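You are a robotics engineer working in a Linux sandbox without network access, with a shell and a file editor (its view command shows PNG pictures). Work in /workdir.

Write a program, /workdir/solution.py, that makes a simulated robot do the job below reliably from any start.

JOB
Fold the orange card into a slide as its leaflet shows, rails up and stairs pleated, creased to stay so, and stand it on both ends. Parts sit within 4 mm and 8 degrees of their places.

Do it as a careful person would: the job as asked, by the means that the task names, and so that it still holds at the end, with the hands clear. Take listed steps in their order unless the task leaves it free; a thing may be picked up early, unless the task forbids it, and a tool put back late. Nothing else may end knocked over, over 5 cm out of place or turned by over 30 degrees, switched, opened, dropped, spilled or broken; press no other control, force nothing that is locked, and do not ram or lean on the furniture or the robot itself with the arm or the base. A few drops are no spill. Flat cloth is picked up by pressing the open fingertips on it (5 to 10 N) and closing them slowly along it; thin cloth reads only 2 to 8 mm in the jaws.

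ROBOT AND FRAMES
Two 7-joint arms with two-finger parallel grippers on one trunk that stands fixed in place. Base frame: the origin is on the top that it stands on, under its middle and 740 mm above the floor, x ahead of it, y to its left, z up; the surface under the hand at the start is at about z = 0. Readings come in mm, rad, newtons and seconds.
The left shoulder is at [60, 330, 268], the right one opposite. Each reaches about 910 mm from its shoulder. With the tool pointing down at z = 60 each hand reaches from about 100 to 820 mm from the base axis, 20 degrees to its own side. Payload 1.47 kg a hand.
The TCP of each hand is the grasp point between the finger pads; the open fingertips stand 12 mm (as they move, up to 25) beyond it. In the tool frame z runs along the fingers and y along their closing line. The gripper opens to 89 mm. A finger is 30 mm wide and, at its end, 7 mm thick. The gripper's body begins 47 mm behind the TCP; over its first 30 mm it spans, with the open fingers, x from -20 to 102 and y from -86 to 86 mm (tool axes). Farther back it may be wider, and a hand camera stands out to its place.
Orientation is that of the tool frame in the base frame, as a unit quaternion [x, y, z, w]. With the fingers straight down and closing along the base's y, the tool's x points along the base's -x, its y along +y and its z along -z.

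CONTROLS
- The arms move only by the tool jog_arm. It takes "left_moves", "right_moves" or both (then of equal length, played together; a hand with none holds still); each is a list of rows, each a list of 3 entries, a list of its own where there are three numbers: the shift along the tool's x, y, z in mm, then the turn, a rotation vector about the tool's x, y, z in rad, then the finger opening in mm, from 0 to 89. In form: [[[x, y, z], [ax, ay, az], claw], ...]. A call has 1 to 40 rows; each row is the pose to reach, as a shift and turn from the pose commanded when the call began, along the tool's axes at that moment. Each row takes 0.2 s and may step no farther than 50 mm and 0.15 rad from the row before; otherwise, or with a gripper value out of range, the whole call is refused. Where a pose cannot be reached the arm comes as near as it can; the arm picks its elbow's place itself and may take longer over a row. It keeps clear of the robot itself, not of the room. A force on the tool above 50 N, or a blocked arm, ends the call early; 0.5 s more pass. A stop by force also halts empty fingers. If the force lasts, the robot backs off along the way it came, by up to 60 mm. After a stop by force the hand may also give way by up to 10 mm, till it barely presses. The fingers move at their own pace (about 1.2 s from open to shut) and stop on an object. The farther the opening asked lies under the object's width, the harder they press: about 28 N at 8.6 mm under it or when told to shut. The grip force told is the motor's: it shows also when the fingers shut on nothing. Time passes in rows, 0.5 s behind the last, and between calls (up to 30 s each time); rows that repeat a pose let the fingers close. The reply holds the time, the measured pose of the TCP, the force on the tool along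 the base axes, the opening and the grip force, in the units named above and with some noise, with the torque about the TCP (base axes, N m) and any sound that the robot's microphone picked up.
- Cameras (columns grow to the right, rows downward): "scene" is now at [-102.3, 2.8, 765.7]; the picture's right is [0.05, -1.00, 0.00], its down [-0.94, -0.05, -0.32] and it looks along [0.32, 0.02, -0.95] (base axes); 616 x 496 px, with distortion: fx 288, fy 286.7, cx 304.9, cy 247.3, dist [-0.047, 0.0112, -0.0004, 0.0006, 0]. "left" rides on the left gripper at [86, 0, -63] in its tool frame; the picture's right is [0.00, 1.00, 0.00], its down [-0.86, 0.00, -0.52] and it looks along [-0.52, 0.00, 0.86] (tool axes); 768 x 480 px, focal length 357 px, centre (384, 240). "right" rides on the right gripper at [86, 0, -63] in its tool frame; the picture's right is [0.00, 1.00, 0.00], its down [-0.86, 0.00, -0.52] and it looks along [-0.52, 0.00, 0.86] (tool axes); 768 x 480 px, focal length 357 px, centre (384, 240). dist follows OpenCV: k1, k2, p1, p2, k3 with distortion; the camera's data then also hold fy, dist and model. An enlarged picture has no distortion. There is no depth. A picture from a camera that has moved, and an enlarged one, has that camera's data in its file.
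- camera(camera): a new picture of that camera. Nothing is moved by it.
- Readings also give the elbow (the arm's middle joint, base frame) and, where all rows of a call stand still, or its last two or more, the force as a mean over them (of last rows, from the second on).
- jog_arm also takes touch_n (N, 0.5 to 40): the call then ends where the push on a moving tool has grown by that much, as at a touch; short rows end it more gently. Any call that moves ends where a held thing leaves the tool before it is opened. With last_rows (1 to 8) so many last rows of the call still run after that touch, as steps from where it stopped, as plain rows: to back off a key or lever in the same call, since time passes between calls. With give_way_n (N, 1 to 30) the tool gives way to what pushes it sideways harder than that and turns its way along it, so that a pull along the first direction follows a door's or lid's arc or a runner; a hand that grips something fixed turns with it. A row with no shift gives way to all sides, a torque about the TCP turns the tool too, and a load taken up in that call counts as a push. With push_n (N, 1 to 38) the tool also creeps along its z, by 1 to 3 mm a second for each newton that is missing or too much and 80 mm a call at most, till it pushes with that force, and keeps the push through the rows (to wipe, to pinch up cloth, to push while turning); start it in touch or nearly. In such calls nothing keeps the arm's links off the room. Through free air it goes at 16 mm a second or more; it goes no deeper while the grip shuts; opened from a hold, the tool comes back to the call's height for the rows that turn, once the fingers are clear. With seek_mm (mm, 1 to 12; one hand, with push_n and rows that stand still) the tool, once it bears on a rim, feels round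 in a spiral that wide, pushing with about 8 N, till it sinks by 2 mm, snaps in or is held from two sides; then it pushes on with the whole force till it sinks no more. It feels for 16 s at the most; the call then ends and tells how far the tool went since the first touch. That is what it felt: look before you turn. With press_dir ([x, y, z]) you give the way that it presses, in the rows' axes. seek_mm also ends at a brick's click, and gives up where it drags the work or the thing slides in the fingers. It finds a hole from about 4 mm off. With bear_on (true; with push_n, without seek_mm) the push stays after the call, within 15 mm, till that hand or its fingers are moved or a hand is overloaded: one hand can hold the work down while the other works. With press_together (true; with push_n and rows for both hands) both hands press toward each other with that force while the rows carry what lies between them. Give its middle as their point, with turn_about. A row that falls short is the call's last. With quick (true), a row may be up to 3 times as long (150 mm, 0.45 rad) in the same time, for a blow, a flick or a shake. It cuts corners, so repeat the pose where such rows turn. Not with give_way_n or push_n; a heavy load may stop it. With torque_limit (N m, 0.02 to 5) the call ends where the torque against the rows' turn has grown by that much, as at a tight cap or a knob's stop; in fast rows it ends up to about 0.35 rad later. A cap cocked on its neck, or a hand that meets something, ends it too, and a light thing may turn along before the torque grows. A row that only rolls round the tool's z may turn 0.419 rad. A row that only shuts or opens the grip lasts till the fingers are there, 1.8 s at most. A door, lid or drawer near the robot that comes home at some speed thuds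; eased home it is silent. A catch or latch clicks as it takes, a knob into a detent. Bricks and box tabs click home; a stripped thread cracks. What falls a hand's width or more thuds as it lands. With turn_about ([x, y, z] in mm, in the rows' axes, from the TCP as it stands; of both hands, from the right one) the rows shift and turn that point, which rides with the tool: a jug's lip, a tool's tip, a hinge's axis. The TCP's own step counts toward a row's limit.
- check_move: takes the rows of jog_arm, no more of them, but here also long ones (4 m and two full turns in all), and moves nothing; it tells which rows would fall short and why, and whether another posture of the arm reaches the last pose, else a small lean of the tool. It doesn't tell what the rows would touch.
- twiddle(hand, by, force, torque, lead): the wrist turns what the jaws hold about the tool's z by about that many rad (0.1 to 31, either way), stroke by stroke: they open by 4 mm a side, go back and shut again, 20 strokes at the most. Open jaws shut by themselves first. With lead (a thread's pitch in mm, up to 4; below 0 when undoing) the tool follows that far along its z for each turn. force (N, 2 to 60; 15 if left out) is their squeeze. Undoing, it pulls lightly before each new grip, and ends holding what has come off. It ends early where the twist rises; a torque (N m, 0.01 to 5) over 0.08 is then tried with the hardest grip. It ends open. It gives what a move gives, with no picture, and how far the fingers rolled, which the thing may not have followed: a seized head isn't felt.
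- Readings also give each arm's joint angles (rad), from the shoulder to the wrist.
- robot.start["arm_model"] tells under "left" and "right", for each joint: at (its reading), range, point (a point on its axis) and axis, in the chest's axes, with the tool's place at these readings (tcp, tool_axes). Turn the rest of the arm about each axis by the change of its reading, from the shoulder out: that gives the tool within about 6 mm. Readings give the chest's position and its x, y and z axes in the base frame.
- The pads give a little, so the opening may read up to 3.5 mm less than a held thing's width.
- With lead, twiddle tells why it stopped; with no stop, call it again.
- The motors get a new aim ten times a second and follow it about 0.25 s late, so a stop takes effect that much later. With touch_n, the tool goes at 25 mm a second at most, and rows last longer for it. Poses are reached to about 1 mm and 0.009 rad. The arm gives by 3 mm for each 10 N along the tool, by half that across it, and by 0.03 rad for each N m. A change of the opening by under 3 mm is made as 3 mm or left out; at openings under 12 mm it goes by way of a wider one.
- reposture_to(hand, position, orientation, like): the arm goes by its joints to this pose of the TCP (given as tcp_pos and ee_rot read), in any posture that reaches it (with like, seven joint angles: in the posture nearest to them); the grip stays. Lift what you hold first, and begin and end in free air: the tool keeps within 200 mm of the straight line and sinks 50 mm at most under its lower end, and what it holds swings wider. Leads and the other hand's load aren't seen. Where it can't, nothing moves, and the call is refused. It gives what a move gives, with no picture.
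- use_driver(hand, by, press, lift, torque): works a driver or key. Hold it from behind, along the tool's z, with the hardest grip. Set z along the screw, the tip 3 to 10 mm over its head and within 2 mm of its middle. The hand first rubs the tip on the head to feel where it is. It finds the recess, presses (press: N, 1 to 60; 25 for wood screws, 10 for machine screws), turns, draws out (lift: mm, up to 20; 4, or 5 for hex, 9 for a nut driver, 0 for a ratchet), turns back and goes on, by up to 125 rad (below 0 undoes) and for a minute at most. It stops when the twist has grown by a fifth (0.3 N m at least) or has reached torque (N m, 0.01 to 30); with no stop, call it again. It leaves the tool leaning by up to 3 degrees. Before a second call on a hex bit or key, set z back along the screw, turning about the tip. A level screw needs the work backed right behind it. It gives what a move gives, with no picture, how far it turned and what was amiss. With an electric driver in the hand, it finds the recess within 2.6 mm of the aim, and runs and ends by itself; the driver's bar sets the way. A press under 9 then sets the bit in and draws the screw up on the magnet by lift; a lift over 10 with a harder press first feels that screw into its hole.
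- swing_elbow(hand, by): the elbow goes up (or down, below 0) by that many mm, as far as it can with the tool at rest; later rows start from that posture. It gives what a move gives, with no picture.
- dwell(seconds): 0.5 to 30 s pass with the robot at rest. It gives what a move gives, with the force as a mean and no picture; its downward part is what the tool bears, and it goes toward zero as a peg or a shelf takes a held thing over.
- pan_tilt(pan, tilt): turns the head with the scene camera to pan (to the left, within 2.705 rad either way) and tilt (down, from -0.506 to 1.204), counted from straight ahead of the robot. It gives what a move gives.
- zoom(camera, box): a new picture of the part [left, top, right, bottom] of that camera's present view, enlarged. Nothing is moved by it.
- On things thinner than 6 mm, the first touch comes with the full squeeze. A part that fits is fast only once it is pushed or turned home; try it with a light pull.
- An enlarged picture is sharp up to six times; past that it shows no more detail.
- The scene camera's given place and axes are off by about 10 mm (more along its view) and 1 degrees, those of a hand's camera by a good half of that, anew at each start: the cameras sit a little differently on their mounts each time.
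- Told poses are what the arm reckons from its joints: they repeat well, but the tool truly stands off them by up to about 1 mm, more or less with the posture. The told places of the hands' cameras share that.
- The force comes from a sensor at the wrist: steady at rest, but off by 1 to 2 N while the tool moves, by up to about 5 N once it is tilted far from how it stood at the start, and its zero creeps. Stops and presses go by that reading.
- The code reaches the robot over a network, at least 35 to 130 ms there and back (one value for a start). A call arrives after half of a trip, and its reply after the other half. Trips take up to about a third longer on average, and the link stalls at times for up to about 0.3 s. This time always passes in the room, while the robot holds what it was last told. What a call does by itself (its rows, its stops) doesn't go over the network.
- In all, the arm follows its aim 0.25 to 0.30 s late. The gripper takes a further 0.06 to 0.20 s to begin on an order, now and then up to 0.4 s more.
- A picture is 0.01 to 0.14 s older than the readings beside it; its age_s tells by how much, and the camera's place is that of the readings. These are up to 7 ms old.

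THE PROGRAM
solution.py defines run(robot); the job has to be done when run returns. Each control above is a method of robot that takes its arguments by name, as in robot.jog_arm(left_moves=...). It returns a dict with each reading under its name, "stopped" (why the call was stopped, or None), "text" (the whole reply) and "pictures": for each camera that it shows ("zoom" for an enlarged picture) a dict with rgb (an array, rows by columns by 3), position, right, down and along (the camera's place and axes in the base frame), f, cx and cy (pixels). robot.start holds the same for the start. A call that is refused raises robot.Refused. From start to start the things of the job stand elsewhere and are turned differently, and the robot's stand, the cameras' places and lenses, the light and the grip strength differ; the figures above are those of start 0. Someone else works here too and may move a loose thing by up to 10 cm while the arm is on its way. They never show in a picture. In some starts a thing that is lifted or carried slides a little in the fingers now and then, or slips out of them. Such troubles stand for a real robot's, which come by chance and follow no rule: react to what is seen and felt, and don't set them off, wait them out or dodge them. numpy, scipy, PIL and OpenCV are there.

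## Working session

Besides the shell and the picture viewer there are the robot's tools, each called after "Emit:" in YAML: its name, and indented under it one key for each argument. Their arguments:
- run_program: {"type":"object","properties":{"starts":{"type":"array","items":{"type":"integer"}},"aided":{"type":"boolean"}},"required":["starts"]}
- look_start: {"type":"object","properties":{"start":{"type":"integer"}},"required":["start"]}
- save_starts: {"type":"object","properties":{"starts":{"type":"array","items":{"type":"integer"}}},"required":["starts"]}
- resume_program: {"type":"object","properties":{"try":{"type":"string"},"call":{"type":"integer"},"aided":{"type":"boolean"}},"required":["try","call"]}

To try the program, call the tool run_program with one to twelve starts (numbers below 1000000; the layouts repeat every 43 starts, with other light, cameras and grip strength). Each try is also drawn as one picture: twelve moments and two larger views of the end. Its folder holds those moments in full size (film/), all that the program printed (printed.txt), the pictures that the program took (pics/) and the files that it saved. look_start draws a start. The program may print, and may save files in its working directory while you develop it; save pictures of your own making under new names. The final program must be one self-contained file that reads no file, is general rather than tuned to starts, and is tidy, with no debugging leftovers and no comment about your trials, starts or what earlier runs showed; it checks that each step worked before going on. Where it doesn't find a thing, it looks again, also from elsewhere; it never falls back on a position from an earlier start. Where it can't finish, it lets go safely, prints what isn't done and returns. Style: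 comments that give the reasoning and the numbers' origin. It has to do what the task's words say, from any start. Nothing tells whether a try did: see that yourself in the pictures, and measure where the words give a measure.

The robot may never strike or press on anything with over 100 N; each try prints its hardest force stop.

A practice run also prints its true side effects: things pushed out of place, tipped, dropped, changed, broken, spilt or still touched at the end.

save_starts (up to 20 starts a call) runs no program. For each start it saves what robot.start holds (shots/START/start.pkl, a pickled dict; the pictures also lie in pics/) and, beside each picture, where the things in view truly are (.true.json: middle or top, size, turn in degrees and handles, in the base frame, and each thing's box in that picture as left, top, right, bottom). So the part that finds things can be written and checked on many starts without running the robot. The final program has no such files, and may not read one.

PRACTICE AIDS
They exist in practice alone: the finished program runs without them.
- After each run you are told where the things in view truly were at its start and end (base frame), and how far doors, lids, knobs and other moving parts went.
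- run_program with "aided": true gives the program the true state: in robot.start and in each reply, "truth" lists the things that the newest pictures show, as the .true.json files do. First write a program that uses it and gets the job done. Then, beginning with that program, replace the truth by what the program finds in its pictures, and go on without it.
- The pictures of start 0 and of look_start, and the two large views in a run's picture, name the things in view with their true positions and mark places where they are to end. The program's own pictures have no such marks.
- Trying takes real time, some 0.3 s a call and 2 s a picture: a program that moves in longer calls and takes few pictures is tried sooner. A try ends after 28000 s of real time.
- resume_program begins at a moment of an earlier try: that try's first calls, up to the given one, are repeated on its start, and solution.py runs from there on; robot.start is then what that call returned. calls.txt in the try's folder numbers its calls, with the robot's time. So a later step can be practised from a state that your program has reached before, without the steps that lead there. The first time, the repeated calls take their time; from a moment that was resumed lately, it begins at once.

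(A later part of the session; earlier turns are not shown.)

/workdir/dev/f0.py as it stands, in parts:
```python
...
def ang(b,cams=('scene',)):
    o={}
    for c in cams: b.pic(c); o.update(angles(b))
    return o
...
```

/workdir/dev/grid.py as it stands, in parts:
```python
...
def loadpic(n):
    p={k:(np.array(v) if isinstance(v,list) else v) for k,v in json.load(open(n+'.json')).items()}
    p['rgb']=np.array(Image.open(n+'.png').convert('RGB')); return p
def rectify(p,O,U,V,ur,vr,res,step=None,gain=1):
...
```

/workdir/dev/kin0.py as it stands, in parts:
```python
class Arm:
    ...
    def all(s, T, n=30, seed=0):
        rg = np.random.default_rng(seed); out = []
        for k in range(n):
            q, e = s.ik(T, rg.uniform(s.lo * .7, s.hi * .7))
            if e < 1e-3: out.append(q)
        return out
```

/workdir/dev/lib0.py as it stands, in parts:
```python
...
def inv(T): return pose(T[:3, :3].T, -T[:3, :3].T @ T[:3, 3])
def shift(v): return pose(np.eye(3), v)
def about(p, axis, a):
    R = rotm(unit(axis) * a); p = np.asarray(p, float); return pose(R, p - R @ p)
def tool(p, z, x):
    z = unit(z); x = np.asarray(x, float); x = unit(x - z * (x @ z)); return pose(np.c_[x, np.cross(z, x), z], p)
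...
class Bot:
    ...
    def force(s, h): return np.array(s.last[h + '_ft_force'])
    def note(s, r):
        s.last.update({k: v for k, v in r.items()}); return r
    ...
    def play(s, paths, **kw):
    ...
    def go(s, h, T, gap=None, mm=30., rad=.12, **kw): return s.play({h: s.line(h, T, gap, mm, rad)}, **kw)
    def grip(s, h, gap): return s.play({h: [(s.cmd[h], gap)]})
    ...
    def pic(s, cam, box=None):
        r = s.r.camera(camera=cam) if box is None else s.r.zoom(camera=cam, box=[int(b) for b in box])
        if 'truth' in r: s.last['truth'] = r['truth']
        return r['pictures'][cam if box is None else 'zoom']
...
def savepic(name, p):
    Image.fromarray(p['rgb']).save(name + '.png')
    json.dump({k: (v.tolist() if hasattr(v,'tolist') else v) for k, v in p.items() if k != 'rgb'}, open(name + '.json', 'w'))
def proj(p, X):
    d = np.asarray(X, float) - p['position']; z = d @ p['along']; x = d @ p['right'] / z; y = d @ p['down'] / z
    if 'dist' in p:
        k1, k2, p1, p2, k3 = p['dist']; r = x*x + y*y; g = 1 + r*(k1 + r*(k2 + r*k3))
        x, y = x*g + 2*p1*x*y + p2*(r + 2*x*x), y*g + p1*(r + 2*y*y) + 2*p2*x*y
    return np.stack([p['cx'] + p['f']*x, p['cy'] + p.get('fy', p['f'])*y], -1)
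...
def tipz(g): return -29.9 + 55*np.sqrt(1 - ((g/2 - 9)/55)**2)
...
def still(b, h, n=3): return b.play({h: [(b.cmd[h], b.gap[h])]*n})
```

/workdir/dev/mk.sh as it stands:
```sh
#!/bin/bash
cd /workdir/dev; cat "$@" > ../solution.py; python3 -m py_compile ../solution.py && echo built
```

View /tmp/m.png

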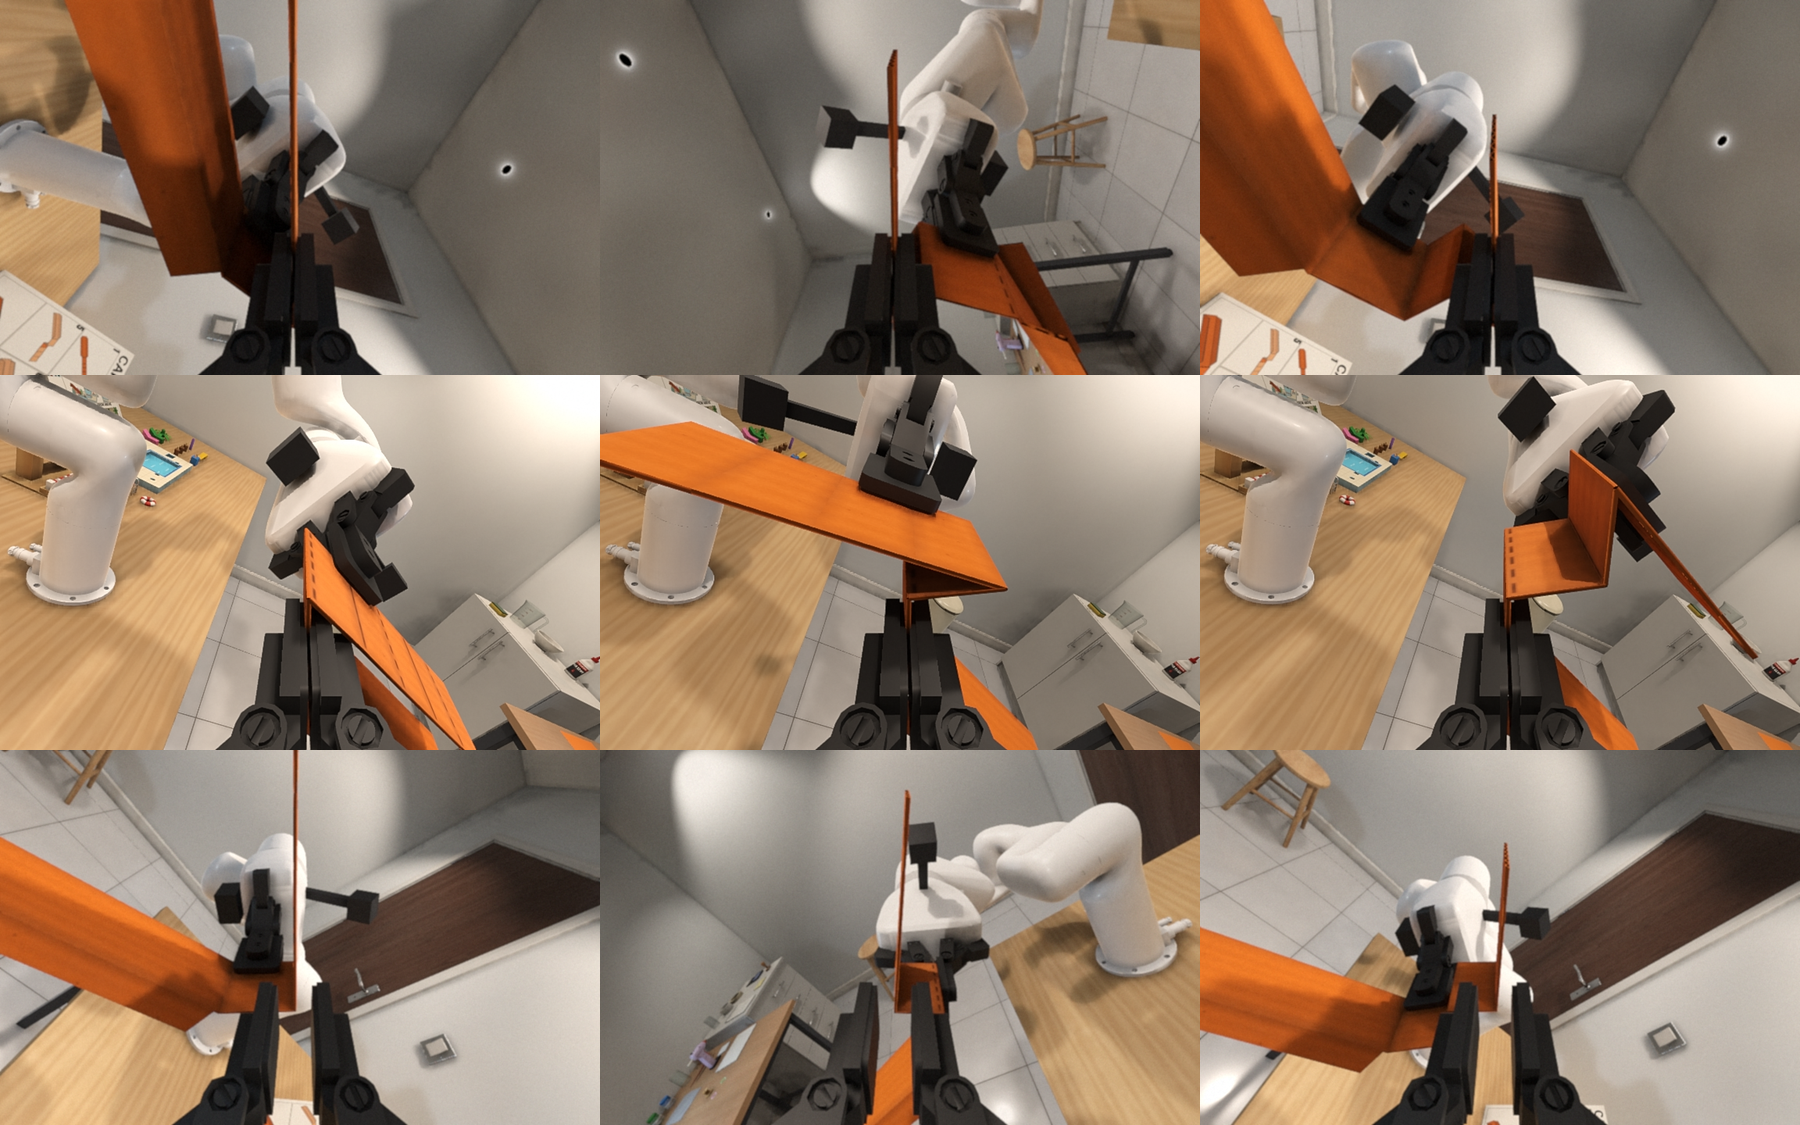

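```bash
cd /workdir && sed -n 214,232p runs/030_start26/calls.txt; cat > dev/e18.py <<'E'
def pts(q):
    th=np.radians(np.cumsum(q)); return np.vstack([[0,0],np.cumsum(np.c_[np.cos(th),np.sin(th)]*28,0)])
def run(robot):
    b = Bot(robot); A,B='left','right'; b.gap[B]=0
    gp=tool([176.5-204,-(24-14+tipz(2)),0],[0,1,0],[1,0,0]); P=b.cmd[B]@inv(gp)
    def G(q,d,dd=0,dep=14):
        p=pts(q)[len(q)-1]
        return P@shift([p[0],0,p[1]])@about([0,0,0],[0,1,0],np.radians(-sum(q)))@tool([d+15,24-dep+dd+tipz(2),0],[0,-1,0],[1,0,0])
    def st(tag):
        a=ang(b,(B,'scene')); q=[a.get(n) for n in NAMES]; print(tag,q,'F',b.force(A),b.last['left_finger_gap'],b.last['right_finger_gap'],(b.last['stopped'] or '')[:60]); return q[1:]
    q=st('start')
    for k,(d,tos,back) in ((3,(19,[(-120,120,-125,0),(-140,130,-100,0),(-140,130,-100,15),(-140,130,-100,30),(-140,130,-100,60),(-140,130,-100,100),(-140,130,-100,140),(-140,130,-100,155)],(-86,94,-86,94))),
                           (4,(15,[(-130,130,-130,130,0),(-140,125,-140,125,0),(-140,125,-140,125,-15),(-140,125,-140,125,-30),(-140,125,-140,125,-60),(-140,125,-140,125,-100),(-140,125,-140,125,-130),(-140,125,-140,125,-143)],(-88,96,-88,96,-88)))):
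        now=np.array(q[:k+1])
        b.go(A,G(now,d,40),14); b.go(A,G(now,d),mm=15); b.grip(A,0); still(b,A,2); st('k%d grip'%k)
        def to(t):
            t=np.array(t,float); n=int(max(1,np.ceil(abs(t-now).max()/4),np.ceil(abs((t-now).sum())/5)))
            b.play({A:[(G(now+(t-now)*min(1,(i+1)/n),d),0) for i in range(n+2)]}); now[:]=t
        for t in tos: to(t); st('k%d %s'%(k,t))
        b.note(robot.dwell(seconds=12)); savepic('top%d'%k,b.pic(A)); savepic('topB%d'%k,b.pic(B)); st('held')
        to(back); st('back'); b.grip(A,14); b.go(A,G(now,d,40),mm=10); q=st('free'); savepic('free%d'%k,b.pic(A)); savepic('freeB%d'%k,b.pic(B))
E
dev/mk.sh lib0.py kin0.py model26.py f0.py e18.py
```

```text
214 297.2 s dwell
215 297.3 s camera
216 297.6 s camera
217 297.8 s camera
218 297.9 s camera
219 301.3 s jog_arm
220 301.3 s camera
221 301.4 s camera
222 302.4 s jog_arm
223 304.0 s jog_arm
224 304.0 s camera
225 304.1 s camera
226 304.2 s camera
227 305.4 s jog_arm
228 306.5 s jog_arm
229 307.9 s jog_arm
230 308.9 s jog_arm
231 309.0 s camera
232 309.0 s camera
built
```

Emit:
resume_program:
  try: "030_start26"
  call: 226
  aided: true

```text
start 26: the program ran to its end; ended at 397 s after 90 calls; force stops 0; side effects: card slide platform is still touched; picture: runs/031_start26/film.png
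truly, at the start (base frame, mm): orange card slide middle [141.0, 19.0, 1.0], turned -116.0 degrees; orange card slide far rail middle [170.0, 4.0, 1.0], turned to 0.0 degrees (shut 92.0, open 0.0); orange card slide platform middle [97.0, -73.0, 1.0], turned to -0.0 degrees (shut -42.0, open 0.0); orange card slide near rail middle [111.0, 32.0, 1.0], turned to 0.0 degrees (shut 92.0, open 0.0); orange card slide top riser middle [81.0, -106.0, 1.0], turned to -0.0 degrees (shut -94.0, open 0.0); orange card slide upper tread middle [69.0, -131.0, 1.0], turned to -0.0 degrees (shut 94.0, open 0.0)
truly, at the end (base frame, mm): orange card slide middle [397.0, -1.0, 351.0], turned -180.0 degrees; orange card slide platform middle [312.0, -1.0, 401.0], turned to -37.7 degrees (shut -42.0, open 0.0); orange card slide top riser middle [312.0, -2.0, 428.0], turned to -84.4 degrees (shut -94.0, open 0.0); orange card slide upper tread middle [315.0, -2.0, 447.0], turned to 92.3 degrees (shut 94.0, open 0.0); orange card slide bottom riser middle [314.0, -2.0, 509.0], turned to -77.9 degrees (shut -94.0, open 0.0); orange card slide middle riser middle [316.0, -2.0, 468.0], turned to -83.8 degrees (shut -94.0, open 0.0); orange card slide lower tread middle [316.0, -2.0, 487.0], turned to 91.1 degrees (shut 94.0, open 0.0); orange card slide near rail middle [393.0, -25.0, 344.0], turned to 88.4 degrees (shut 92.0, open 0.0); orange card slide far rail middle [393.0, 27.0, 345.0], turned to 59.4 degrees (shut 92.0, open 0.0)
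truly, parts that move: orange card slide far rail turns from 92 (shut) to 0 (open) degrees: 0 at the start, 0 to 59.5 on the way, 59.4 at the end; orange card slide platform turns from -42 (shut) to 0 (open) degrees: -0 at the start, -37.7 to -0 on the way, -37.7 at the end; orange card slide near rail turns from 92 (shut) to 0 (open) degrees: 0 at the start, 0 to 88.4 on the way, 88.4 at the end; orange card slide top riser turns from -94 (shut) to 0 (open) degrees: -0 at the start, -140 to 0.8 on the way, -84.4 at the end; orange card slide upper tread turns from 94 (shut) to 0 (open) degrees: -0 at the start, -2.8 to 153.2 on the way, 92.3 at the end; orange card slide middle riser turns from -94 (shut) to 0 (open) degrees: 0.7 at the start, -140 to 1.1 on the way, -83.8 at the end; orange card slide lower tread turns from 94 (shut) to 0 (open) degrees: 0 at the start, -1.8 to 151.7 on the way, 91.1 at the end; orange card slide bottom riser turns from -94 (shut) to 0 (open) degrees: -0 at the start, -130.8 to 1 on the way, -77.9 at the end
start [-37.7, -81.4, 91.2, -85.0, -0.1, -0.0] F [-0.2  1.9  0.9] 14.0 2.1 
k3 grip [-37.7, -79.2, 89.3, -83.1, -1.8, -0.1] F [0.3 1.9 1. ] 2.1 2.1 
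k3 (-120, 120, -125, 0) [-37.7, -114.2, 114.0, -127.8, 2.9, 0.3] F [0.9 1.8 1.6] 2.1 2.1 
k3 (-140, 130, -100, 0) [-37.7, -127.9, 124.3, -112.3, 5.7, 0.5] F [0.4 2.1 1.5] 2.1 2.1 
k3 (-140, 130, -100, 15) [-37.7, -138.9, 130.7, -97.3, 9.9, 0.6] F [0.1 1.9 1.6] 2.1 2.1 
k3 (-140, 130, -100, 30) [-37.7, -139.9, 132.1, -96.5, 23.5, 1.0] F [0.2 2.6 2. ] 2.1 2.1 
k3 (-140, 130, -100, 60) [-37.7, -140.0, 132.4, -97.6, 54.6, 0.9] F [0.  2.1 2. ] 2.1 2.1 
k3 (-140, 130, -100, 100) [-37.7, -140.0, 132.7, -98.3, 95.4, 0.4] F [0.6 1.3 1.7] 2.1 2.1 
k3 (-140, 130, -100, 140) [-37.7, -139.9, 133.4, -99.4, 136.0, 0.1] F [0.8 1.4 1.8] 2.1 2.1 
k3 (-140, 130, -100, 155) [-37.7, -139.9, 133.3, -99.7, 151.6, 0.0] F [0.2 1.5 1.8] 2.1 2.1 
held [-37.7, -139.9, 133.2, -99.7, 151.7, -0.0] F [0.3 1.5 1.7] 2.1 2.1 
back [-37.7, -84.8, 94.1, -84.4, 91.4, -0.0] F [0.1 1.4 1.4] 2.1 2.1 
free [-37.7, -84.4, 92.7, -83.6, 91.4, -0.0] F [0.4 2.  0.6] 14.0 2.1 
k4 grip [-37.7, -84.4, 93.4, -83.3, 92.2, -1.5] F [0.  2.  0.9] 2.1 2.1 
k4 (-130, 130, -130, 130, 0) [-37.7, -133.5, 129.6, -122.1, 132.0, -5.7] F [0.5 2.1 1.6] 2.1 2.1 
k4 (-140, 125, -140, 125, 0) [-37.7, -139.8, 119.9, -137.8, 133.3, -5.3] F [0.7 1.9 1.4] 2.1 2.1 
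k4 (-140, 125, -140, 125, -15) [-37.7, -140.0, 124.1, -140.0, 129.0, -17.5] F [1.5 2.2 2.1] 2.1 2.1 
k4 (-140, 125, -140, 125, -30) [-37.7, -140.0, 125.9, -140.0, 125.8, -31.1] F [1.6 2.5 1.9] 2.1 2.1 
k4 (-140, 125, -140, 125, -60) [-37.7, -140.0, 126.4, -140.0, 127.2, -63.2] F [1.1 1.9 1.9] 2.1 2.1 
k4 (-140, 125, -140, 125, -100) [-37.7, -140.0, 130.2, -140.0, 122.6, -102.6] F [1.1 1.6 1.6] 2.1 2.1 
k4 (-140, 125, -140, 125, -130) [-37.7, -139.8, 131.8, -140.0, 118.9, -130.6] F [1.3 1.8 1.6] 2.1 2.1 
k4 (-140, 125, -140, 125, -143) [-37.7, -139.8, 131.9, -140.0, 118.9, -130.7] F [1.3 1.7 1.7] 2.1 2.1 
held [-37.7, -139.8, 131.9, -140.0, 118.9, -130.8] F [1.2 1.6 1.7] 2.1 2.1 
back [-37.7, -93.2, 113.6, -90.4, 104.4, -93.4] F [0.1 1.8 1.5] 2.1 2.1 
free [-37.7, -84.4, 92.3, -83.8, 91.1, -77.9] F [0.  1.6 1. ] 14.0 2.1
```

```bash
cd /workdir
cat > /tmp/o.py <<'E'
import numpy as np
from scipy.optimize import minimize
L=np.array([44,28,28,28,28,28.])
def cen(q):
    th=np.radians(np.cumsum(q)); d=np.c_[np.cos(th),np.sin(th)]*L[:,None]; p=np.cumsum(d,0); return p-d/2,p-d,np.degrees(th),p[-1]
c0,o0,t0,e0=cen([-42,-94,94,-94,94,-94])
for m in (83.5,84.5,86):
  for name,i in (('centre',0),('origin',1)):
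    def f(x):
        r=cen([x[0],-m,x[1],-m,x[2],-m]); return max(np.linalg.norm(r[i]-(c0,o0)[i],axis=1).max()/4,abs(r[2]-t0).max()/8)
    best=min((minimize(f,x0,method='Nelder-Mead') for x0 in ([-45,86,86],[-42,80,80],[-47,90,84])),key=lambda r:r.fun)
    print(m,name,best.x.round(1),round(best.fun,2))
for q in ([-42,-83.5,92,-83.5,92,-83.5],[-45,-83.5,88,-83.5,88,-83.5],[-45,-83.5,87,-83.5,87,-83.5],[-45,-83.5,84,-83.5,84,-83.5]):
    r=cen(q); print(q,np.linalg.norm(r[0]-c0,axis=1).round(1),(r[2]-t0).round(1),np.degrees(np.arctan2(-r[3][1],160+r[3][0])).round(1))
E
python3 /tmp/o.py
```

```text
83.5 centre [-40.8  67.8 102. ] 1.81
83.5 origin [-39.7  70.7  94.7] 1.63
84.5 centre [-40.9  70.1 101.5] 1.66
84.5 origin [-39.9  72.9  94.2] 1.49
86 centre [-41.1  73.7 100.7] 1.42
86 origin [-40.3  76.3  94. ] 1.28
[-42, -83.5, 92, -83.5, 92, -83.5] [ 0.   2.6  5.4 10.5 16.3 24.2] [ 0.  10.5  8.5 19.  17.  27.5] 32.8
[-45, -83.5, 88, -83.5, 88, -83.5] [ 1.2  2.9  4.1  6.7  9.4 13.4] [-3.   7.5  1.5 12.   6.  16.5] 35.7
[-45, -83.5, 87, -83.5, 87, -83.5] [ 1.2  2.9  4.2  6.6  9.  12.4] [-3.   7.5  0.5 11.   4.  14.5] 36.1
[-45, -83.5, 84, -83.5, 84, -83.5] [ 1.2  2.9  4.6  6.6  8.5 10.6] [-3.   7.5 -2.5  8.  -2.   8.5] 37.2
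```

```bash
cd /workdir && cat dev/grid.py; cat > /tmp/l.py <<'E'
import json,glob,pickle,numpy as np
for s in range(32):
    try: st=pickle.load(open(f'shots/{s}/start.pkl','rb'))
    except Exception as e: print(s,'none'); continue
    T={}
    for c in ('scene','left','right'):
        for t in json.load(open(f'shots/{s}/pics/000_{c}.true.json'))['things']: T[t['name']]=t
    c=T.get('orange card slide'); l=T.get('slide leaflet')
    print(s,'card',c and (c['centre'][:2],c['yaw']),'leaf',l and (l['centre'][:2],l['yaw']),'L',np.round(st['left_tcp_pos']),'R',np.round(st['right_tcp_pos']),st['head pan, tilt'],[(k,v['centre'][:2]) for k,v in T.items() if 'card slide' not in k and 'leaflet' not in k][:3])
E
python3 /tmp/l.py
```

```text
exec(open('/workdir/dev/lib0.py').read())
def loadpic(n):
    p={k:(np.array(v) if isinstance(v,list) else v) for k,v in json.load(open(n+'.json')).items()}
    p['rgb']=np.array(Image.open(n+'.png').convert('RGB')); return p
def rectify(p,O,U,V,ur,vr,res,step=None,gain=1):
    u=np.arange(ur[0],ur[1],res); v=np.arange(vr[0],vr[1],res)
    X=np.asarray(O,float)+u[None,:,None]*np.asarray(U,float)+v[:,None,None]*np.asarray(V,float)
    m=proj(p,X).astype(np.float32); im=cv2.remap(p['rgb'],m[...,0],m[...,1],cv2.INTER_CUBIC)
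    if gain!=1: im=(255*(im/255.)**gain).astype(np.uint8)
    if step:
        for a in np.arange(np.ceil(ur[0]/step)*step,ur[1],step):
            c=int((a-ur[0])/res); im[::4,c]=(0,255,255); cv2.putText(im,'%d'%a,(c+1,10),0,.35,(0,0,255))
        for a in np.arange(np.ceil(vr[0]/step)*step,vr[1],step):
            c=int((a-vr[0])/res); im[c,::4]=(0,255,255); cv2.putText(im,'%d'%a,(1,c-1),0,.35,(0,0,255))
    return im
0 card ([161.0, -23.0], -69.0) leaf ([401.0, 15.0], -84.0) L [564.  96. 261.] R [ 496. -292.  238.] [0.051, 1.239] [('water chute', [438.0, -667.0]), ('tower staircase', [275.0, -600.0]), ('wooden parts holder', [410.0, -675.0])]
1 card ([136.0, 42.0], -124.0) leaf ([429.0, -17.0], -107.0) L [453. 338. 252.] R [462.  -7. 312.] [0.344, 1.148] []
2 card ([139.0, -27.0], -73.0) leaf ([375.0, 1.0], -107.0) L [389.  43. 311.] R [ 392. -246.  323.] [0.188, 1.119] []
3 card ([144.0, -26.0], -92.0) leaf ([467.0, -60.0], -82.0) L [377. 103. 310.] R [ 379. -265.  341.] [-0.25, 0.965] []
4 card ([221.0, 336.0], 11.0) leaf ([274.0, -44.0], -133.0) L [186. 710. 343.] R [455.  85. 296.] [0.784, 1.058] []
5 none
6 card ([146.0, 121.0], -115.0) leaf ([463.0, -61.0], -93.0) L [412. 491. 306.] R [458.  67. 244.] [0.429, 1.112] []
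7 card ([124.0, 27.0], -117.0) leaf ([366.0, -76.0], -80.0) L [370. 278. 335.] R [ 379. -100.  325.] [0.614, 1.201] []
8 card ([109.0, 43.0], -104.0) leaf ([348.0, -21.0], -103.0) L [368. 382. 316.] R [462. -18. 281.] [0.298, 1.251] []
9 card ([100.0, -115.0], 73.0) leaf None L [493. -14. 257.] R [ 354. -505.  242.] [-0.696, 1.201] []
10 card ([120.0, -80.0], -82.0) leaf ([410.0, -19.0], -90.0) L [390. -30. 332.] R [ 376. -520.  343.] [-0.161, 1.082] [('water chute', [438.0, -717.0]), ('tower staircase', [275.0, -650.0]), ('beaded lane line', [375.0, -725.0])]
11 card ([133.0, -7.0], -70.0) leaf ([360.0, -170.0], -80.0) L [429. 174. 241.] R [ 533. -329.  240.] [-0.276, 1.201] [('water chute', [438.0, -667.0]), ('wooden parts holder', [410.0, -675.0]), ('tower staircase', [275.0, -600.0])]
12 card ([134.0, -11.0], -70.0) leaf ([368.0, -93.0], -72.0) L [441. 138. 260.] R [ 346. -183.  332.] [-0.033, 1.148] []
13 card ([109.0, 47.0], -106.0) leaf ([422.0, 103.0], -108.0) L [397. 385. 325.] R [391.  14. 269.] [0.361, 1.127] []
14 card ([158.0, -15.0], 104.0) leaf ([446.0, -10.0], -83.0) L [382.  88. 286.] R [ 343. -190.  342.] [0.07, 1.066] []
15 card ([110.0, 168.0], 59.0) leaf ([441.0, 122.0], -79.0) L [387. 510. 309.] R [389.  42. 337.] [0.456, 1.243] []
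16 card ([113.0, 97.0], -108.0) leaf ([328.0, 96.0], -85.0) L [404. 448. 292.] R [ 550. -330.  216.] [0.396, 1.251] [('water chute', [388.0, -617.0]), ('wooden parts holder', [360.0, -625.0]), ('beaded lane line', [325.0, -625.0])]
17 card ([142.0, -19.0], -82.0) leaf ([454.0, -41.0], -97.0) L [445. 127. 274.] R [ 441. -218.  262.] [0.028, 1.192] []
18 card ([104.0, 106.0], 71.0) leaf ([411.0, 73.0], -106.0) L [350. 537. 343.] R [390.  37. 337.] [0.705, 1.115] []
19 card ([54.0, -143.0], 70.0) leaf None L [391. -29. 331.] R [ 325. -450.  273.] [-0.583, 1.251] []
20 card ([152.0, 13.0], -83.0) leaf ([428.0, -176.0], -110.0) L [417. 201. 306.] R [ 374. -115.  310.] [0.134, 1.107] []
21 card ([162.0, -5.0], -90.0) leaf ([382.0, -90.0], -71.0) L [439. 146. 296.] R [ 423. -188.  261.] [0.215, 1.07] []
22 card ([142.0, -32.0], -89.0) leaf ([469.0, -205.0], -97.0) L [458.  63. 264.] R [ 389. -250.  277.] [-0.569, 1.201] []
23 card ([133.0, -26.0], 47.0) leaf ([453.0, -186.0], -71.0) L [382.  87. 331.] R [ 391. -247.  325.] [-0.079, 1.223] []
24 card ([125.0, -4.0], -87.0) leaf ([357.0, -43.0], -71.0) L [374. 114. 325.] R [ 369. -131.  336.] [-0.304, 1.077] []
25 card ([100.0, -81.0], 94.0) leaf None L [390. -32. 295.] R [ 370. -422.  319.] [-0.496, 1.126] []
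26 card ([141.0, 19.0], -116.0) leaf None L [376. 270. 335.] R [385. -69. 306.] [-0.12, 1.119] []
27 card ([143.0, -6.0], -64.0) leaf ([383.0, -108.0], -75.0) L [431. 168. 283.] R [ 404. -225.  324.] [0.375, 1.11] []
28 card ([131.0, 54.0], 81.0) leaf ([440.0, 43.0], -78.0) L [443. 463. 266.] R [462. -26. 337.] [0.438, 1.176] []
29 card ([101.0, 75.0], -93.0) leaf ([419.0, -18.0], -81.0) L [428. 477. 271.] R [390.  34. 313.] [0.012, 1.251] []
30 card ([222.0, 311.0], 52.0) leaf ([351.0, 59.0], -154.0) L [339. 477. 343.] R [460.  56. 273.] [0.642, 1.075] []
31 card ([124.0, 22.0], -114.0) leaf ([361.0, 41.0], -108.0) L [478. 322. 247.] R [386. -75. 322.] [0.005, 1.065] []
```

```bash
cd /workdir && cat > /tmp/r.py <<'E'
exec(open('/workdir/dev/grid.py').read())
ims=[]
for s in range(32):
    if s==5: continue
    p=loadpic(f'shots/{s}/pics/000_scene')
    im=rectify(p,[0,0,0],[0,-1,0],[-1,0,0],(-750,750),(-700,400),4.,step=None)
    for x in (-100,0,200,400): im[int((700-x)/4),::5]=(0,255,255)
    for y in (-500,-250,0,250,500): im[::5,int((750-y)/4)]=(0,255,255)
    cv2.putText(im,str(s),(5,20),0,.7,(255,0,0),2); ims.append(im)
ims.append(ims[0]*0)
for k in range(2):
    Image.fromarray(np.vstack([np.hstack(ims[k*16+i*4:k*16+i*4+4]) for i in range(4)])).save(f'/tmp/top{k}.png')
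E
python3 /tmp/r.py
```

```text
(no output)
```

View /tmp/top0.png

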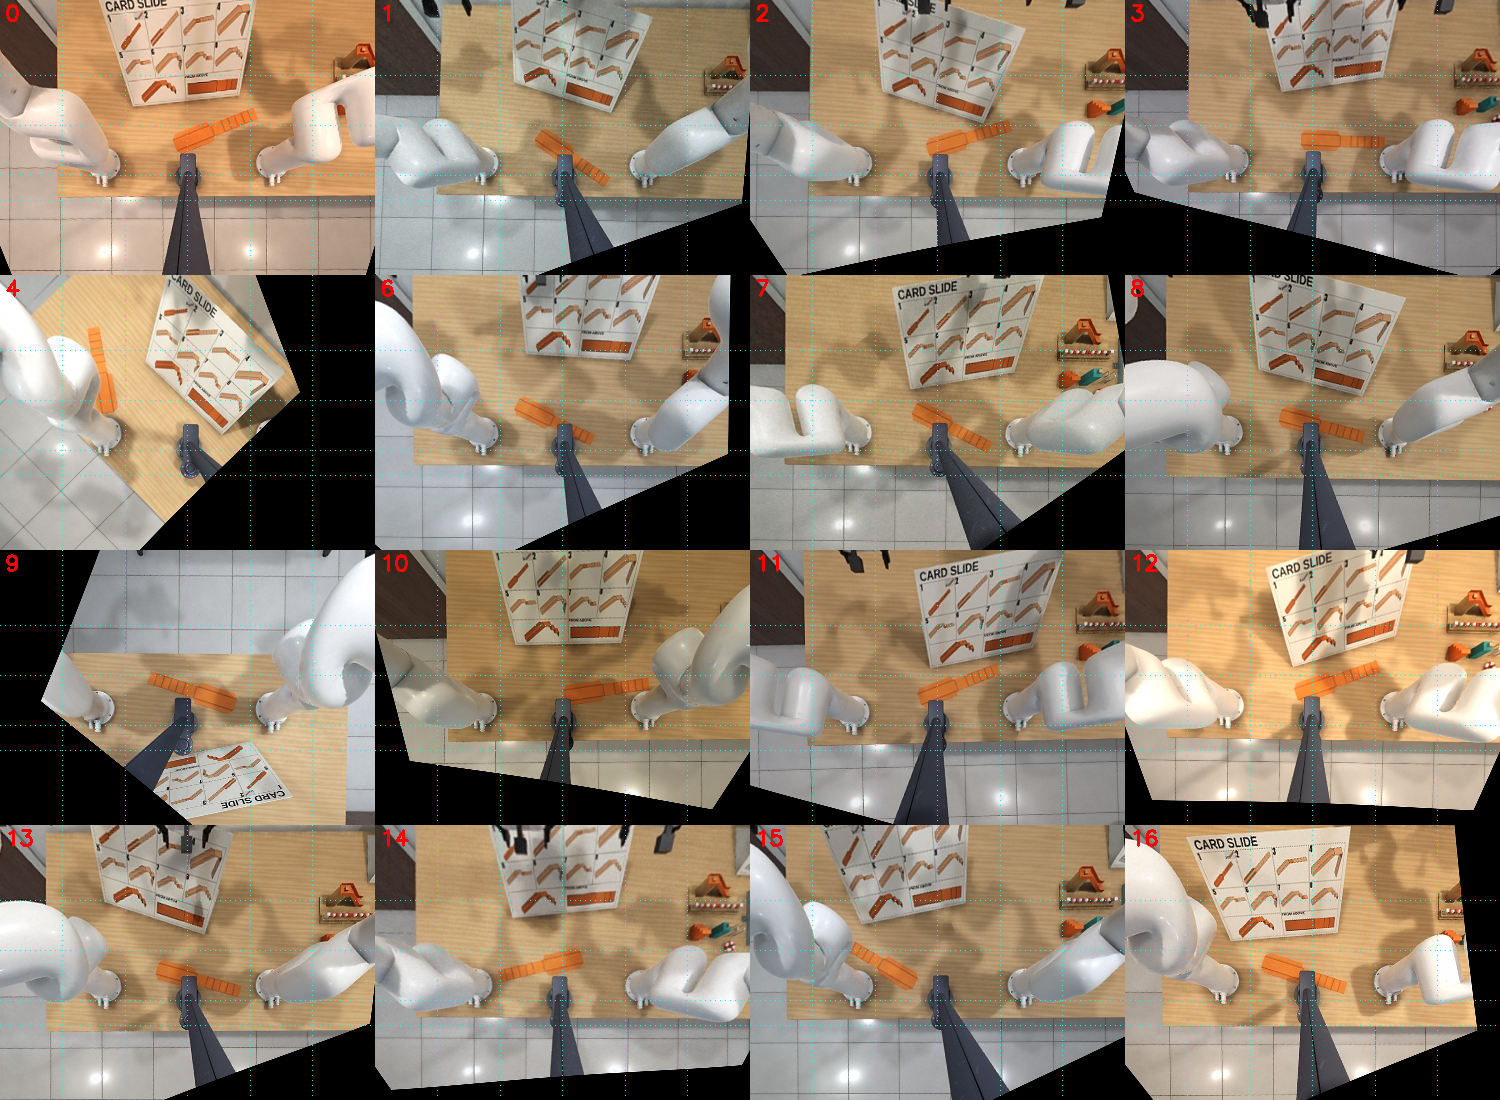

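View /tmp/top1.png

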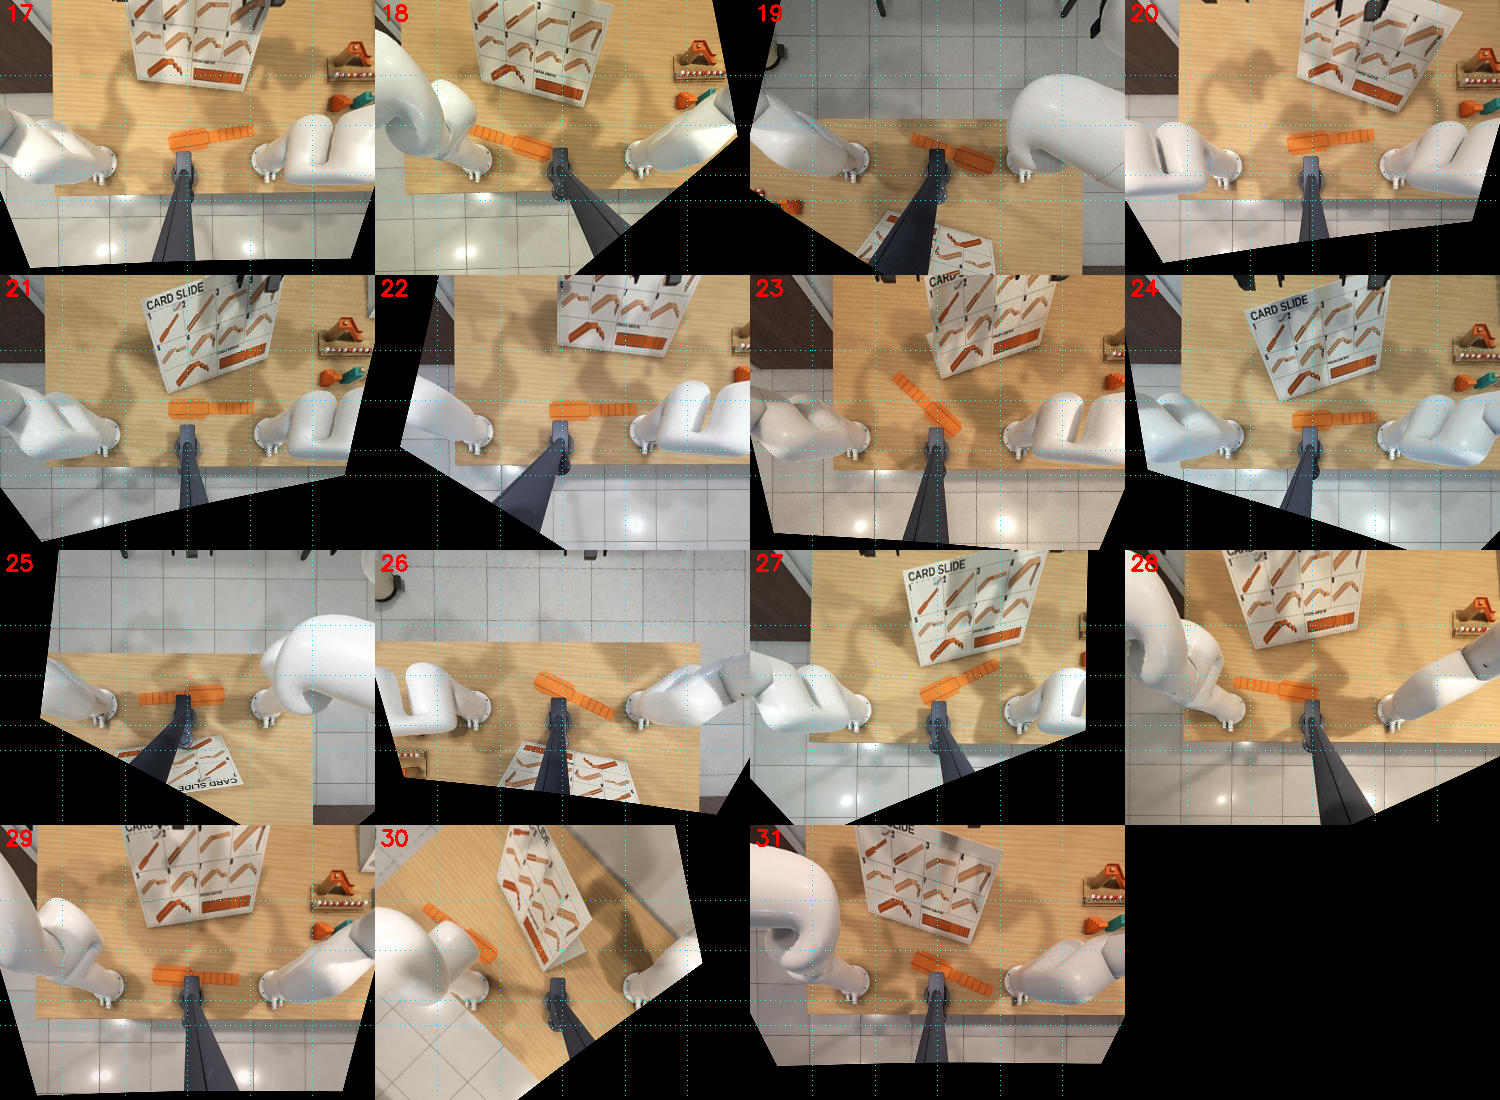

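```bash
cd /workdir
cat > /tmp/c.py <<'E'
exec(open('/workdir/dev/grid.py').read())
import matplotlib; matplotlib.use('Agg')
E
python3 /tmp/c.py 2>&1 | tail -1
cat > /tmp/c.py <<'E'
exec(open('/workdir/dev/grid.py').read())
for s in range(32):
    if s==5: continue
    p=loadpic(f'shots/{s}/pics/000_scene'); T={t['name']:t for t in json.load(open(f'shots/{s}/pics/000_scene.true.json'))['things']}
    im=p['rgb'].astype(float)
    out=[]
    c=[t for n,t in T.items() if n in('orange card slide platform','orange card slide','orange card slide lower tread','orange card slide middle riser')]
    px=np.vstack([im[b[1]:b[3],b[0]:b[2]].reshape(-1,3) for b in [t['box'] for t in c]])
    sat=1-px[:,2]/np.maximum(px[:,0],1); card=np.median(px[sat>np.percentile(sat,70)],0)
    X=np.array([[x,y,0] for x in range(-50,200,10) for y in range(-250,250,10)]); uv=proj(p,X).astype(int); ok=(uv>0).all(1)&(uv[:,0]<616)&(uv[:,1]<496); uv=uv[ok]
    w=im[uv[:,1],uv[:,0]]; wood=np.median(w,0)
    f=lambda c:np.array([np.log(c[0]/c[1]),np.log(c[1]/c[2]),1-c[2]/c[0],(c[0]-c[1])/c[0]])
    print(s,'card',card,f(card),'wood',wood,f(wood))
E
python3 /tmp/c.py
```

```text
ModuleNotFoundError: No module named 'matplotlib'
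0 card [235. 115.  42.] [0.71 1.01 0.82 0.51] wood [210.  147.5  97. ] [0.35 0.42 0.54 0.3 ]
1 card [171.  93.  40.] [0.61 0.84 0.77 0.46] wood [165. 137. 103.] [0.19 0.29 0.38 0.17]
2 card [184.  96.  40.] [0.65 0.88 0.78 0.48] wood [177. 130.  95.] [0.31 0.31 0.46 0.27]
3 card [179.  94.  42.] [0.64 0.81 0.77 0.47] wood [169. 129.  98.] [0.27 0.27 0.42 0.24]
4 card [237. 135.  59.] [0.56 0.83 0.75 0.43] wood [214. 181. 133.] [0.17 0.31 0.38 0.15]
6 card [177.  97.  45.] [0.6  0.77 0.75 0.45] wood [155. 126.  94.] [0.21 0.29 0.39 0.19]
7 card [182.  97.  39.] [0.63 0.91 0.79 0.47] wood [168. 127.  88.] [0.28 0.37 0.48 0.24]
8 card [158.  80.  34.] [0.68 0.86 0.78 0.49] wood [149. 112.  81.] [0.29 0.32 0.46 0.25]
9 card [170.  91.  41.] [0.62 0.8  0.76 0.46] wood [156. 124.  91.] [0.23 0.31 0.42 0.21]
10 card [152.  72.  25.] [0.75 1.06 0.84 0.53] wood [133.  98.  61.] [0.31 0.47 0.54 0.26]
11 card [198. 110.  46.] [0.59 0.87 0.77 0.44] wood [157. 123.  90.] [0.24 0.31 0.43 0.22]
12 card [226. 112.  43.] [0.7  0.96 0.81 0.5 ] wood [228.  149.5 102. ] [0.42 0.38 0.55 0.34]
13 card [171.  87.  37.] [0.68 0.85 0.78 0.49] wood [164. 124.  88.] [0.28 0.34 0.46 0.24]
14 card [185.   98.5  43. ] [0.63 0.83 0.77 0.47] wood [173. 133.  96.] [0.26 0.33 0.45 0.23]
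15 card [200. 111.  51.] [0.59 0.78 0.74 0.45] wood [146. 119.  86.] [0.2  0.32 0.41 0.18]
16 card [234. 128.  50.] [0.6  0.94 0.79 0.45] wood [210.5 148.  101. ] [0.35 0.38 0.52 0.3 ]
17 card [229.5 126.   48. ] [0.6  0.97 0.79 0.45] wood [207. 156. 109.] [0.28 0.36 0.47 0.25]
18 card [212. 118.  43.] [0.59 1.01 0.8  0.44] wood [162. 128.  80.] [0.24 0.47 0.51 0.21]
19 card [129.  63.  25.] [0.72 0.92 0.81 0.51] wood [132. 102.  70.] [0.26 0.38 0.47 0.23]
20 card [197. 101.  39.] [0.67 0.95 0.8  0.49] wood [192. 147. 107.] [0.27 0.32 0.44 0.23]
21 card [197. 115.  47.] [0.54 0.89 0.76 0.42] wood [184. 152. 111.] [0.19 0.31 0.4  0.17]
22 card [197. 111.  51.] [0.57 0.78 0.74 0.44] wood [191. 145. 115.] [0.28 0.23 0.4  0.24]
23 card [206. 102.  39.] [0.7  0.96 0.81 0.5 ] wood [173. 126.  83.] [0.32 0.42 0.52 0.27]
24 card [174.  94.  40.] [0.62 0.85 0.77 0.46] wood [171. 139. 103.] [0.21 0.3  0.4  0.19]
25 card [180.  97.  42.] [0.62 0.84 0.77 0.46] wood [162.5 122.   87. ] [0.29 0.34 0.46 0.25]
26 card [230. 133.  58.] [0.55 0.83 0.75 0.42] wood [192. 150. 110.] [0.25 0.31 0.43 0.22]
27 card [186. 101.  43.] [0.61 0.85 0.77 0.46] wood [202. 165. 118.] [0.2  0.34 0.42 0.18]
28 card [185.  91.  35.] [0.71 0.96 0.81 0.51] wood [179. 129.  83.] [0.33 0.44 0.54 0.28]
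29 card [191.  97.  39.] [0.68 0.91 0.8  0.49] wood [170. 123.  85.] [0.32 0.37 0.5  0.28]Traceback (most recent call last):
  File "/tmp/c.py", line 8, in <module>
    px=np.vstack([im[b[1]:b[3],b[0]:b[2]].reshape(-1,3) for b in [t['box'] for t in c]])
                                                                  ~^^^^^^^
KeyError: 'box'
```

```bash
cd /workdir && cat > /tmp/c.py <<'E'
exec(open('/workdir/dev/grid.py').read())
fs=[f'shots/{s}/pics/000_scene.png' for s in (0,10,19,22,30,12)]+['runs/030_start26/topB2.png','runs/030_start26/free0.png','runs/031_start26/freeB4.png','runs/031_start26/topB4.png','runs/030_start26/top0.png','shots/12/pics/000_right.png']
ims=[]
for f in fs:
    im=np.array(Image.open(f).convert('RGB')); im=cv2.resize(im,(470,int(470*im.shape[0]/im.shape[1])),interpolation=cv2.INTER_AREA)
    g=cv2.GaussianBlur(im.astype(np.float32),(0,0),.7); w=np.log((g[...,0]+6)/(g[...,2]+6))
    c=cv2.applyColorMap(np.clip((w+.2)/2*255,0,255).astype(np.uint8),cv2.COLORMAP_TURBO)[...,::-1]
    o=np.hstack([im,c]); ims.append(o)
Image.fromarray(np.vstack([np.hstack(ims[i:i+2]) for i in range(0,12,2)])).save('/tmp/m.png')
E
python3 /tmp/c.py
```

```text
(no output)
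```

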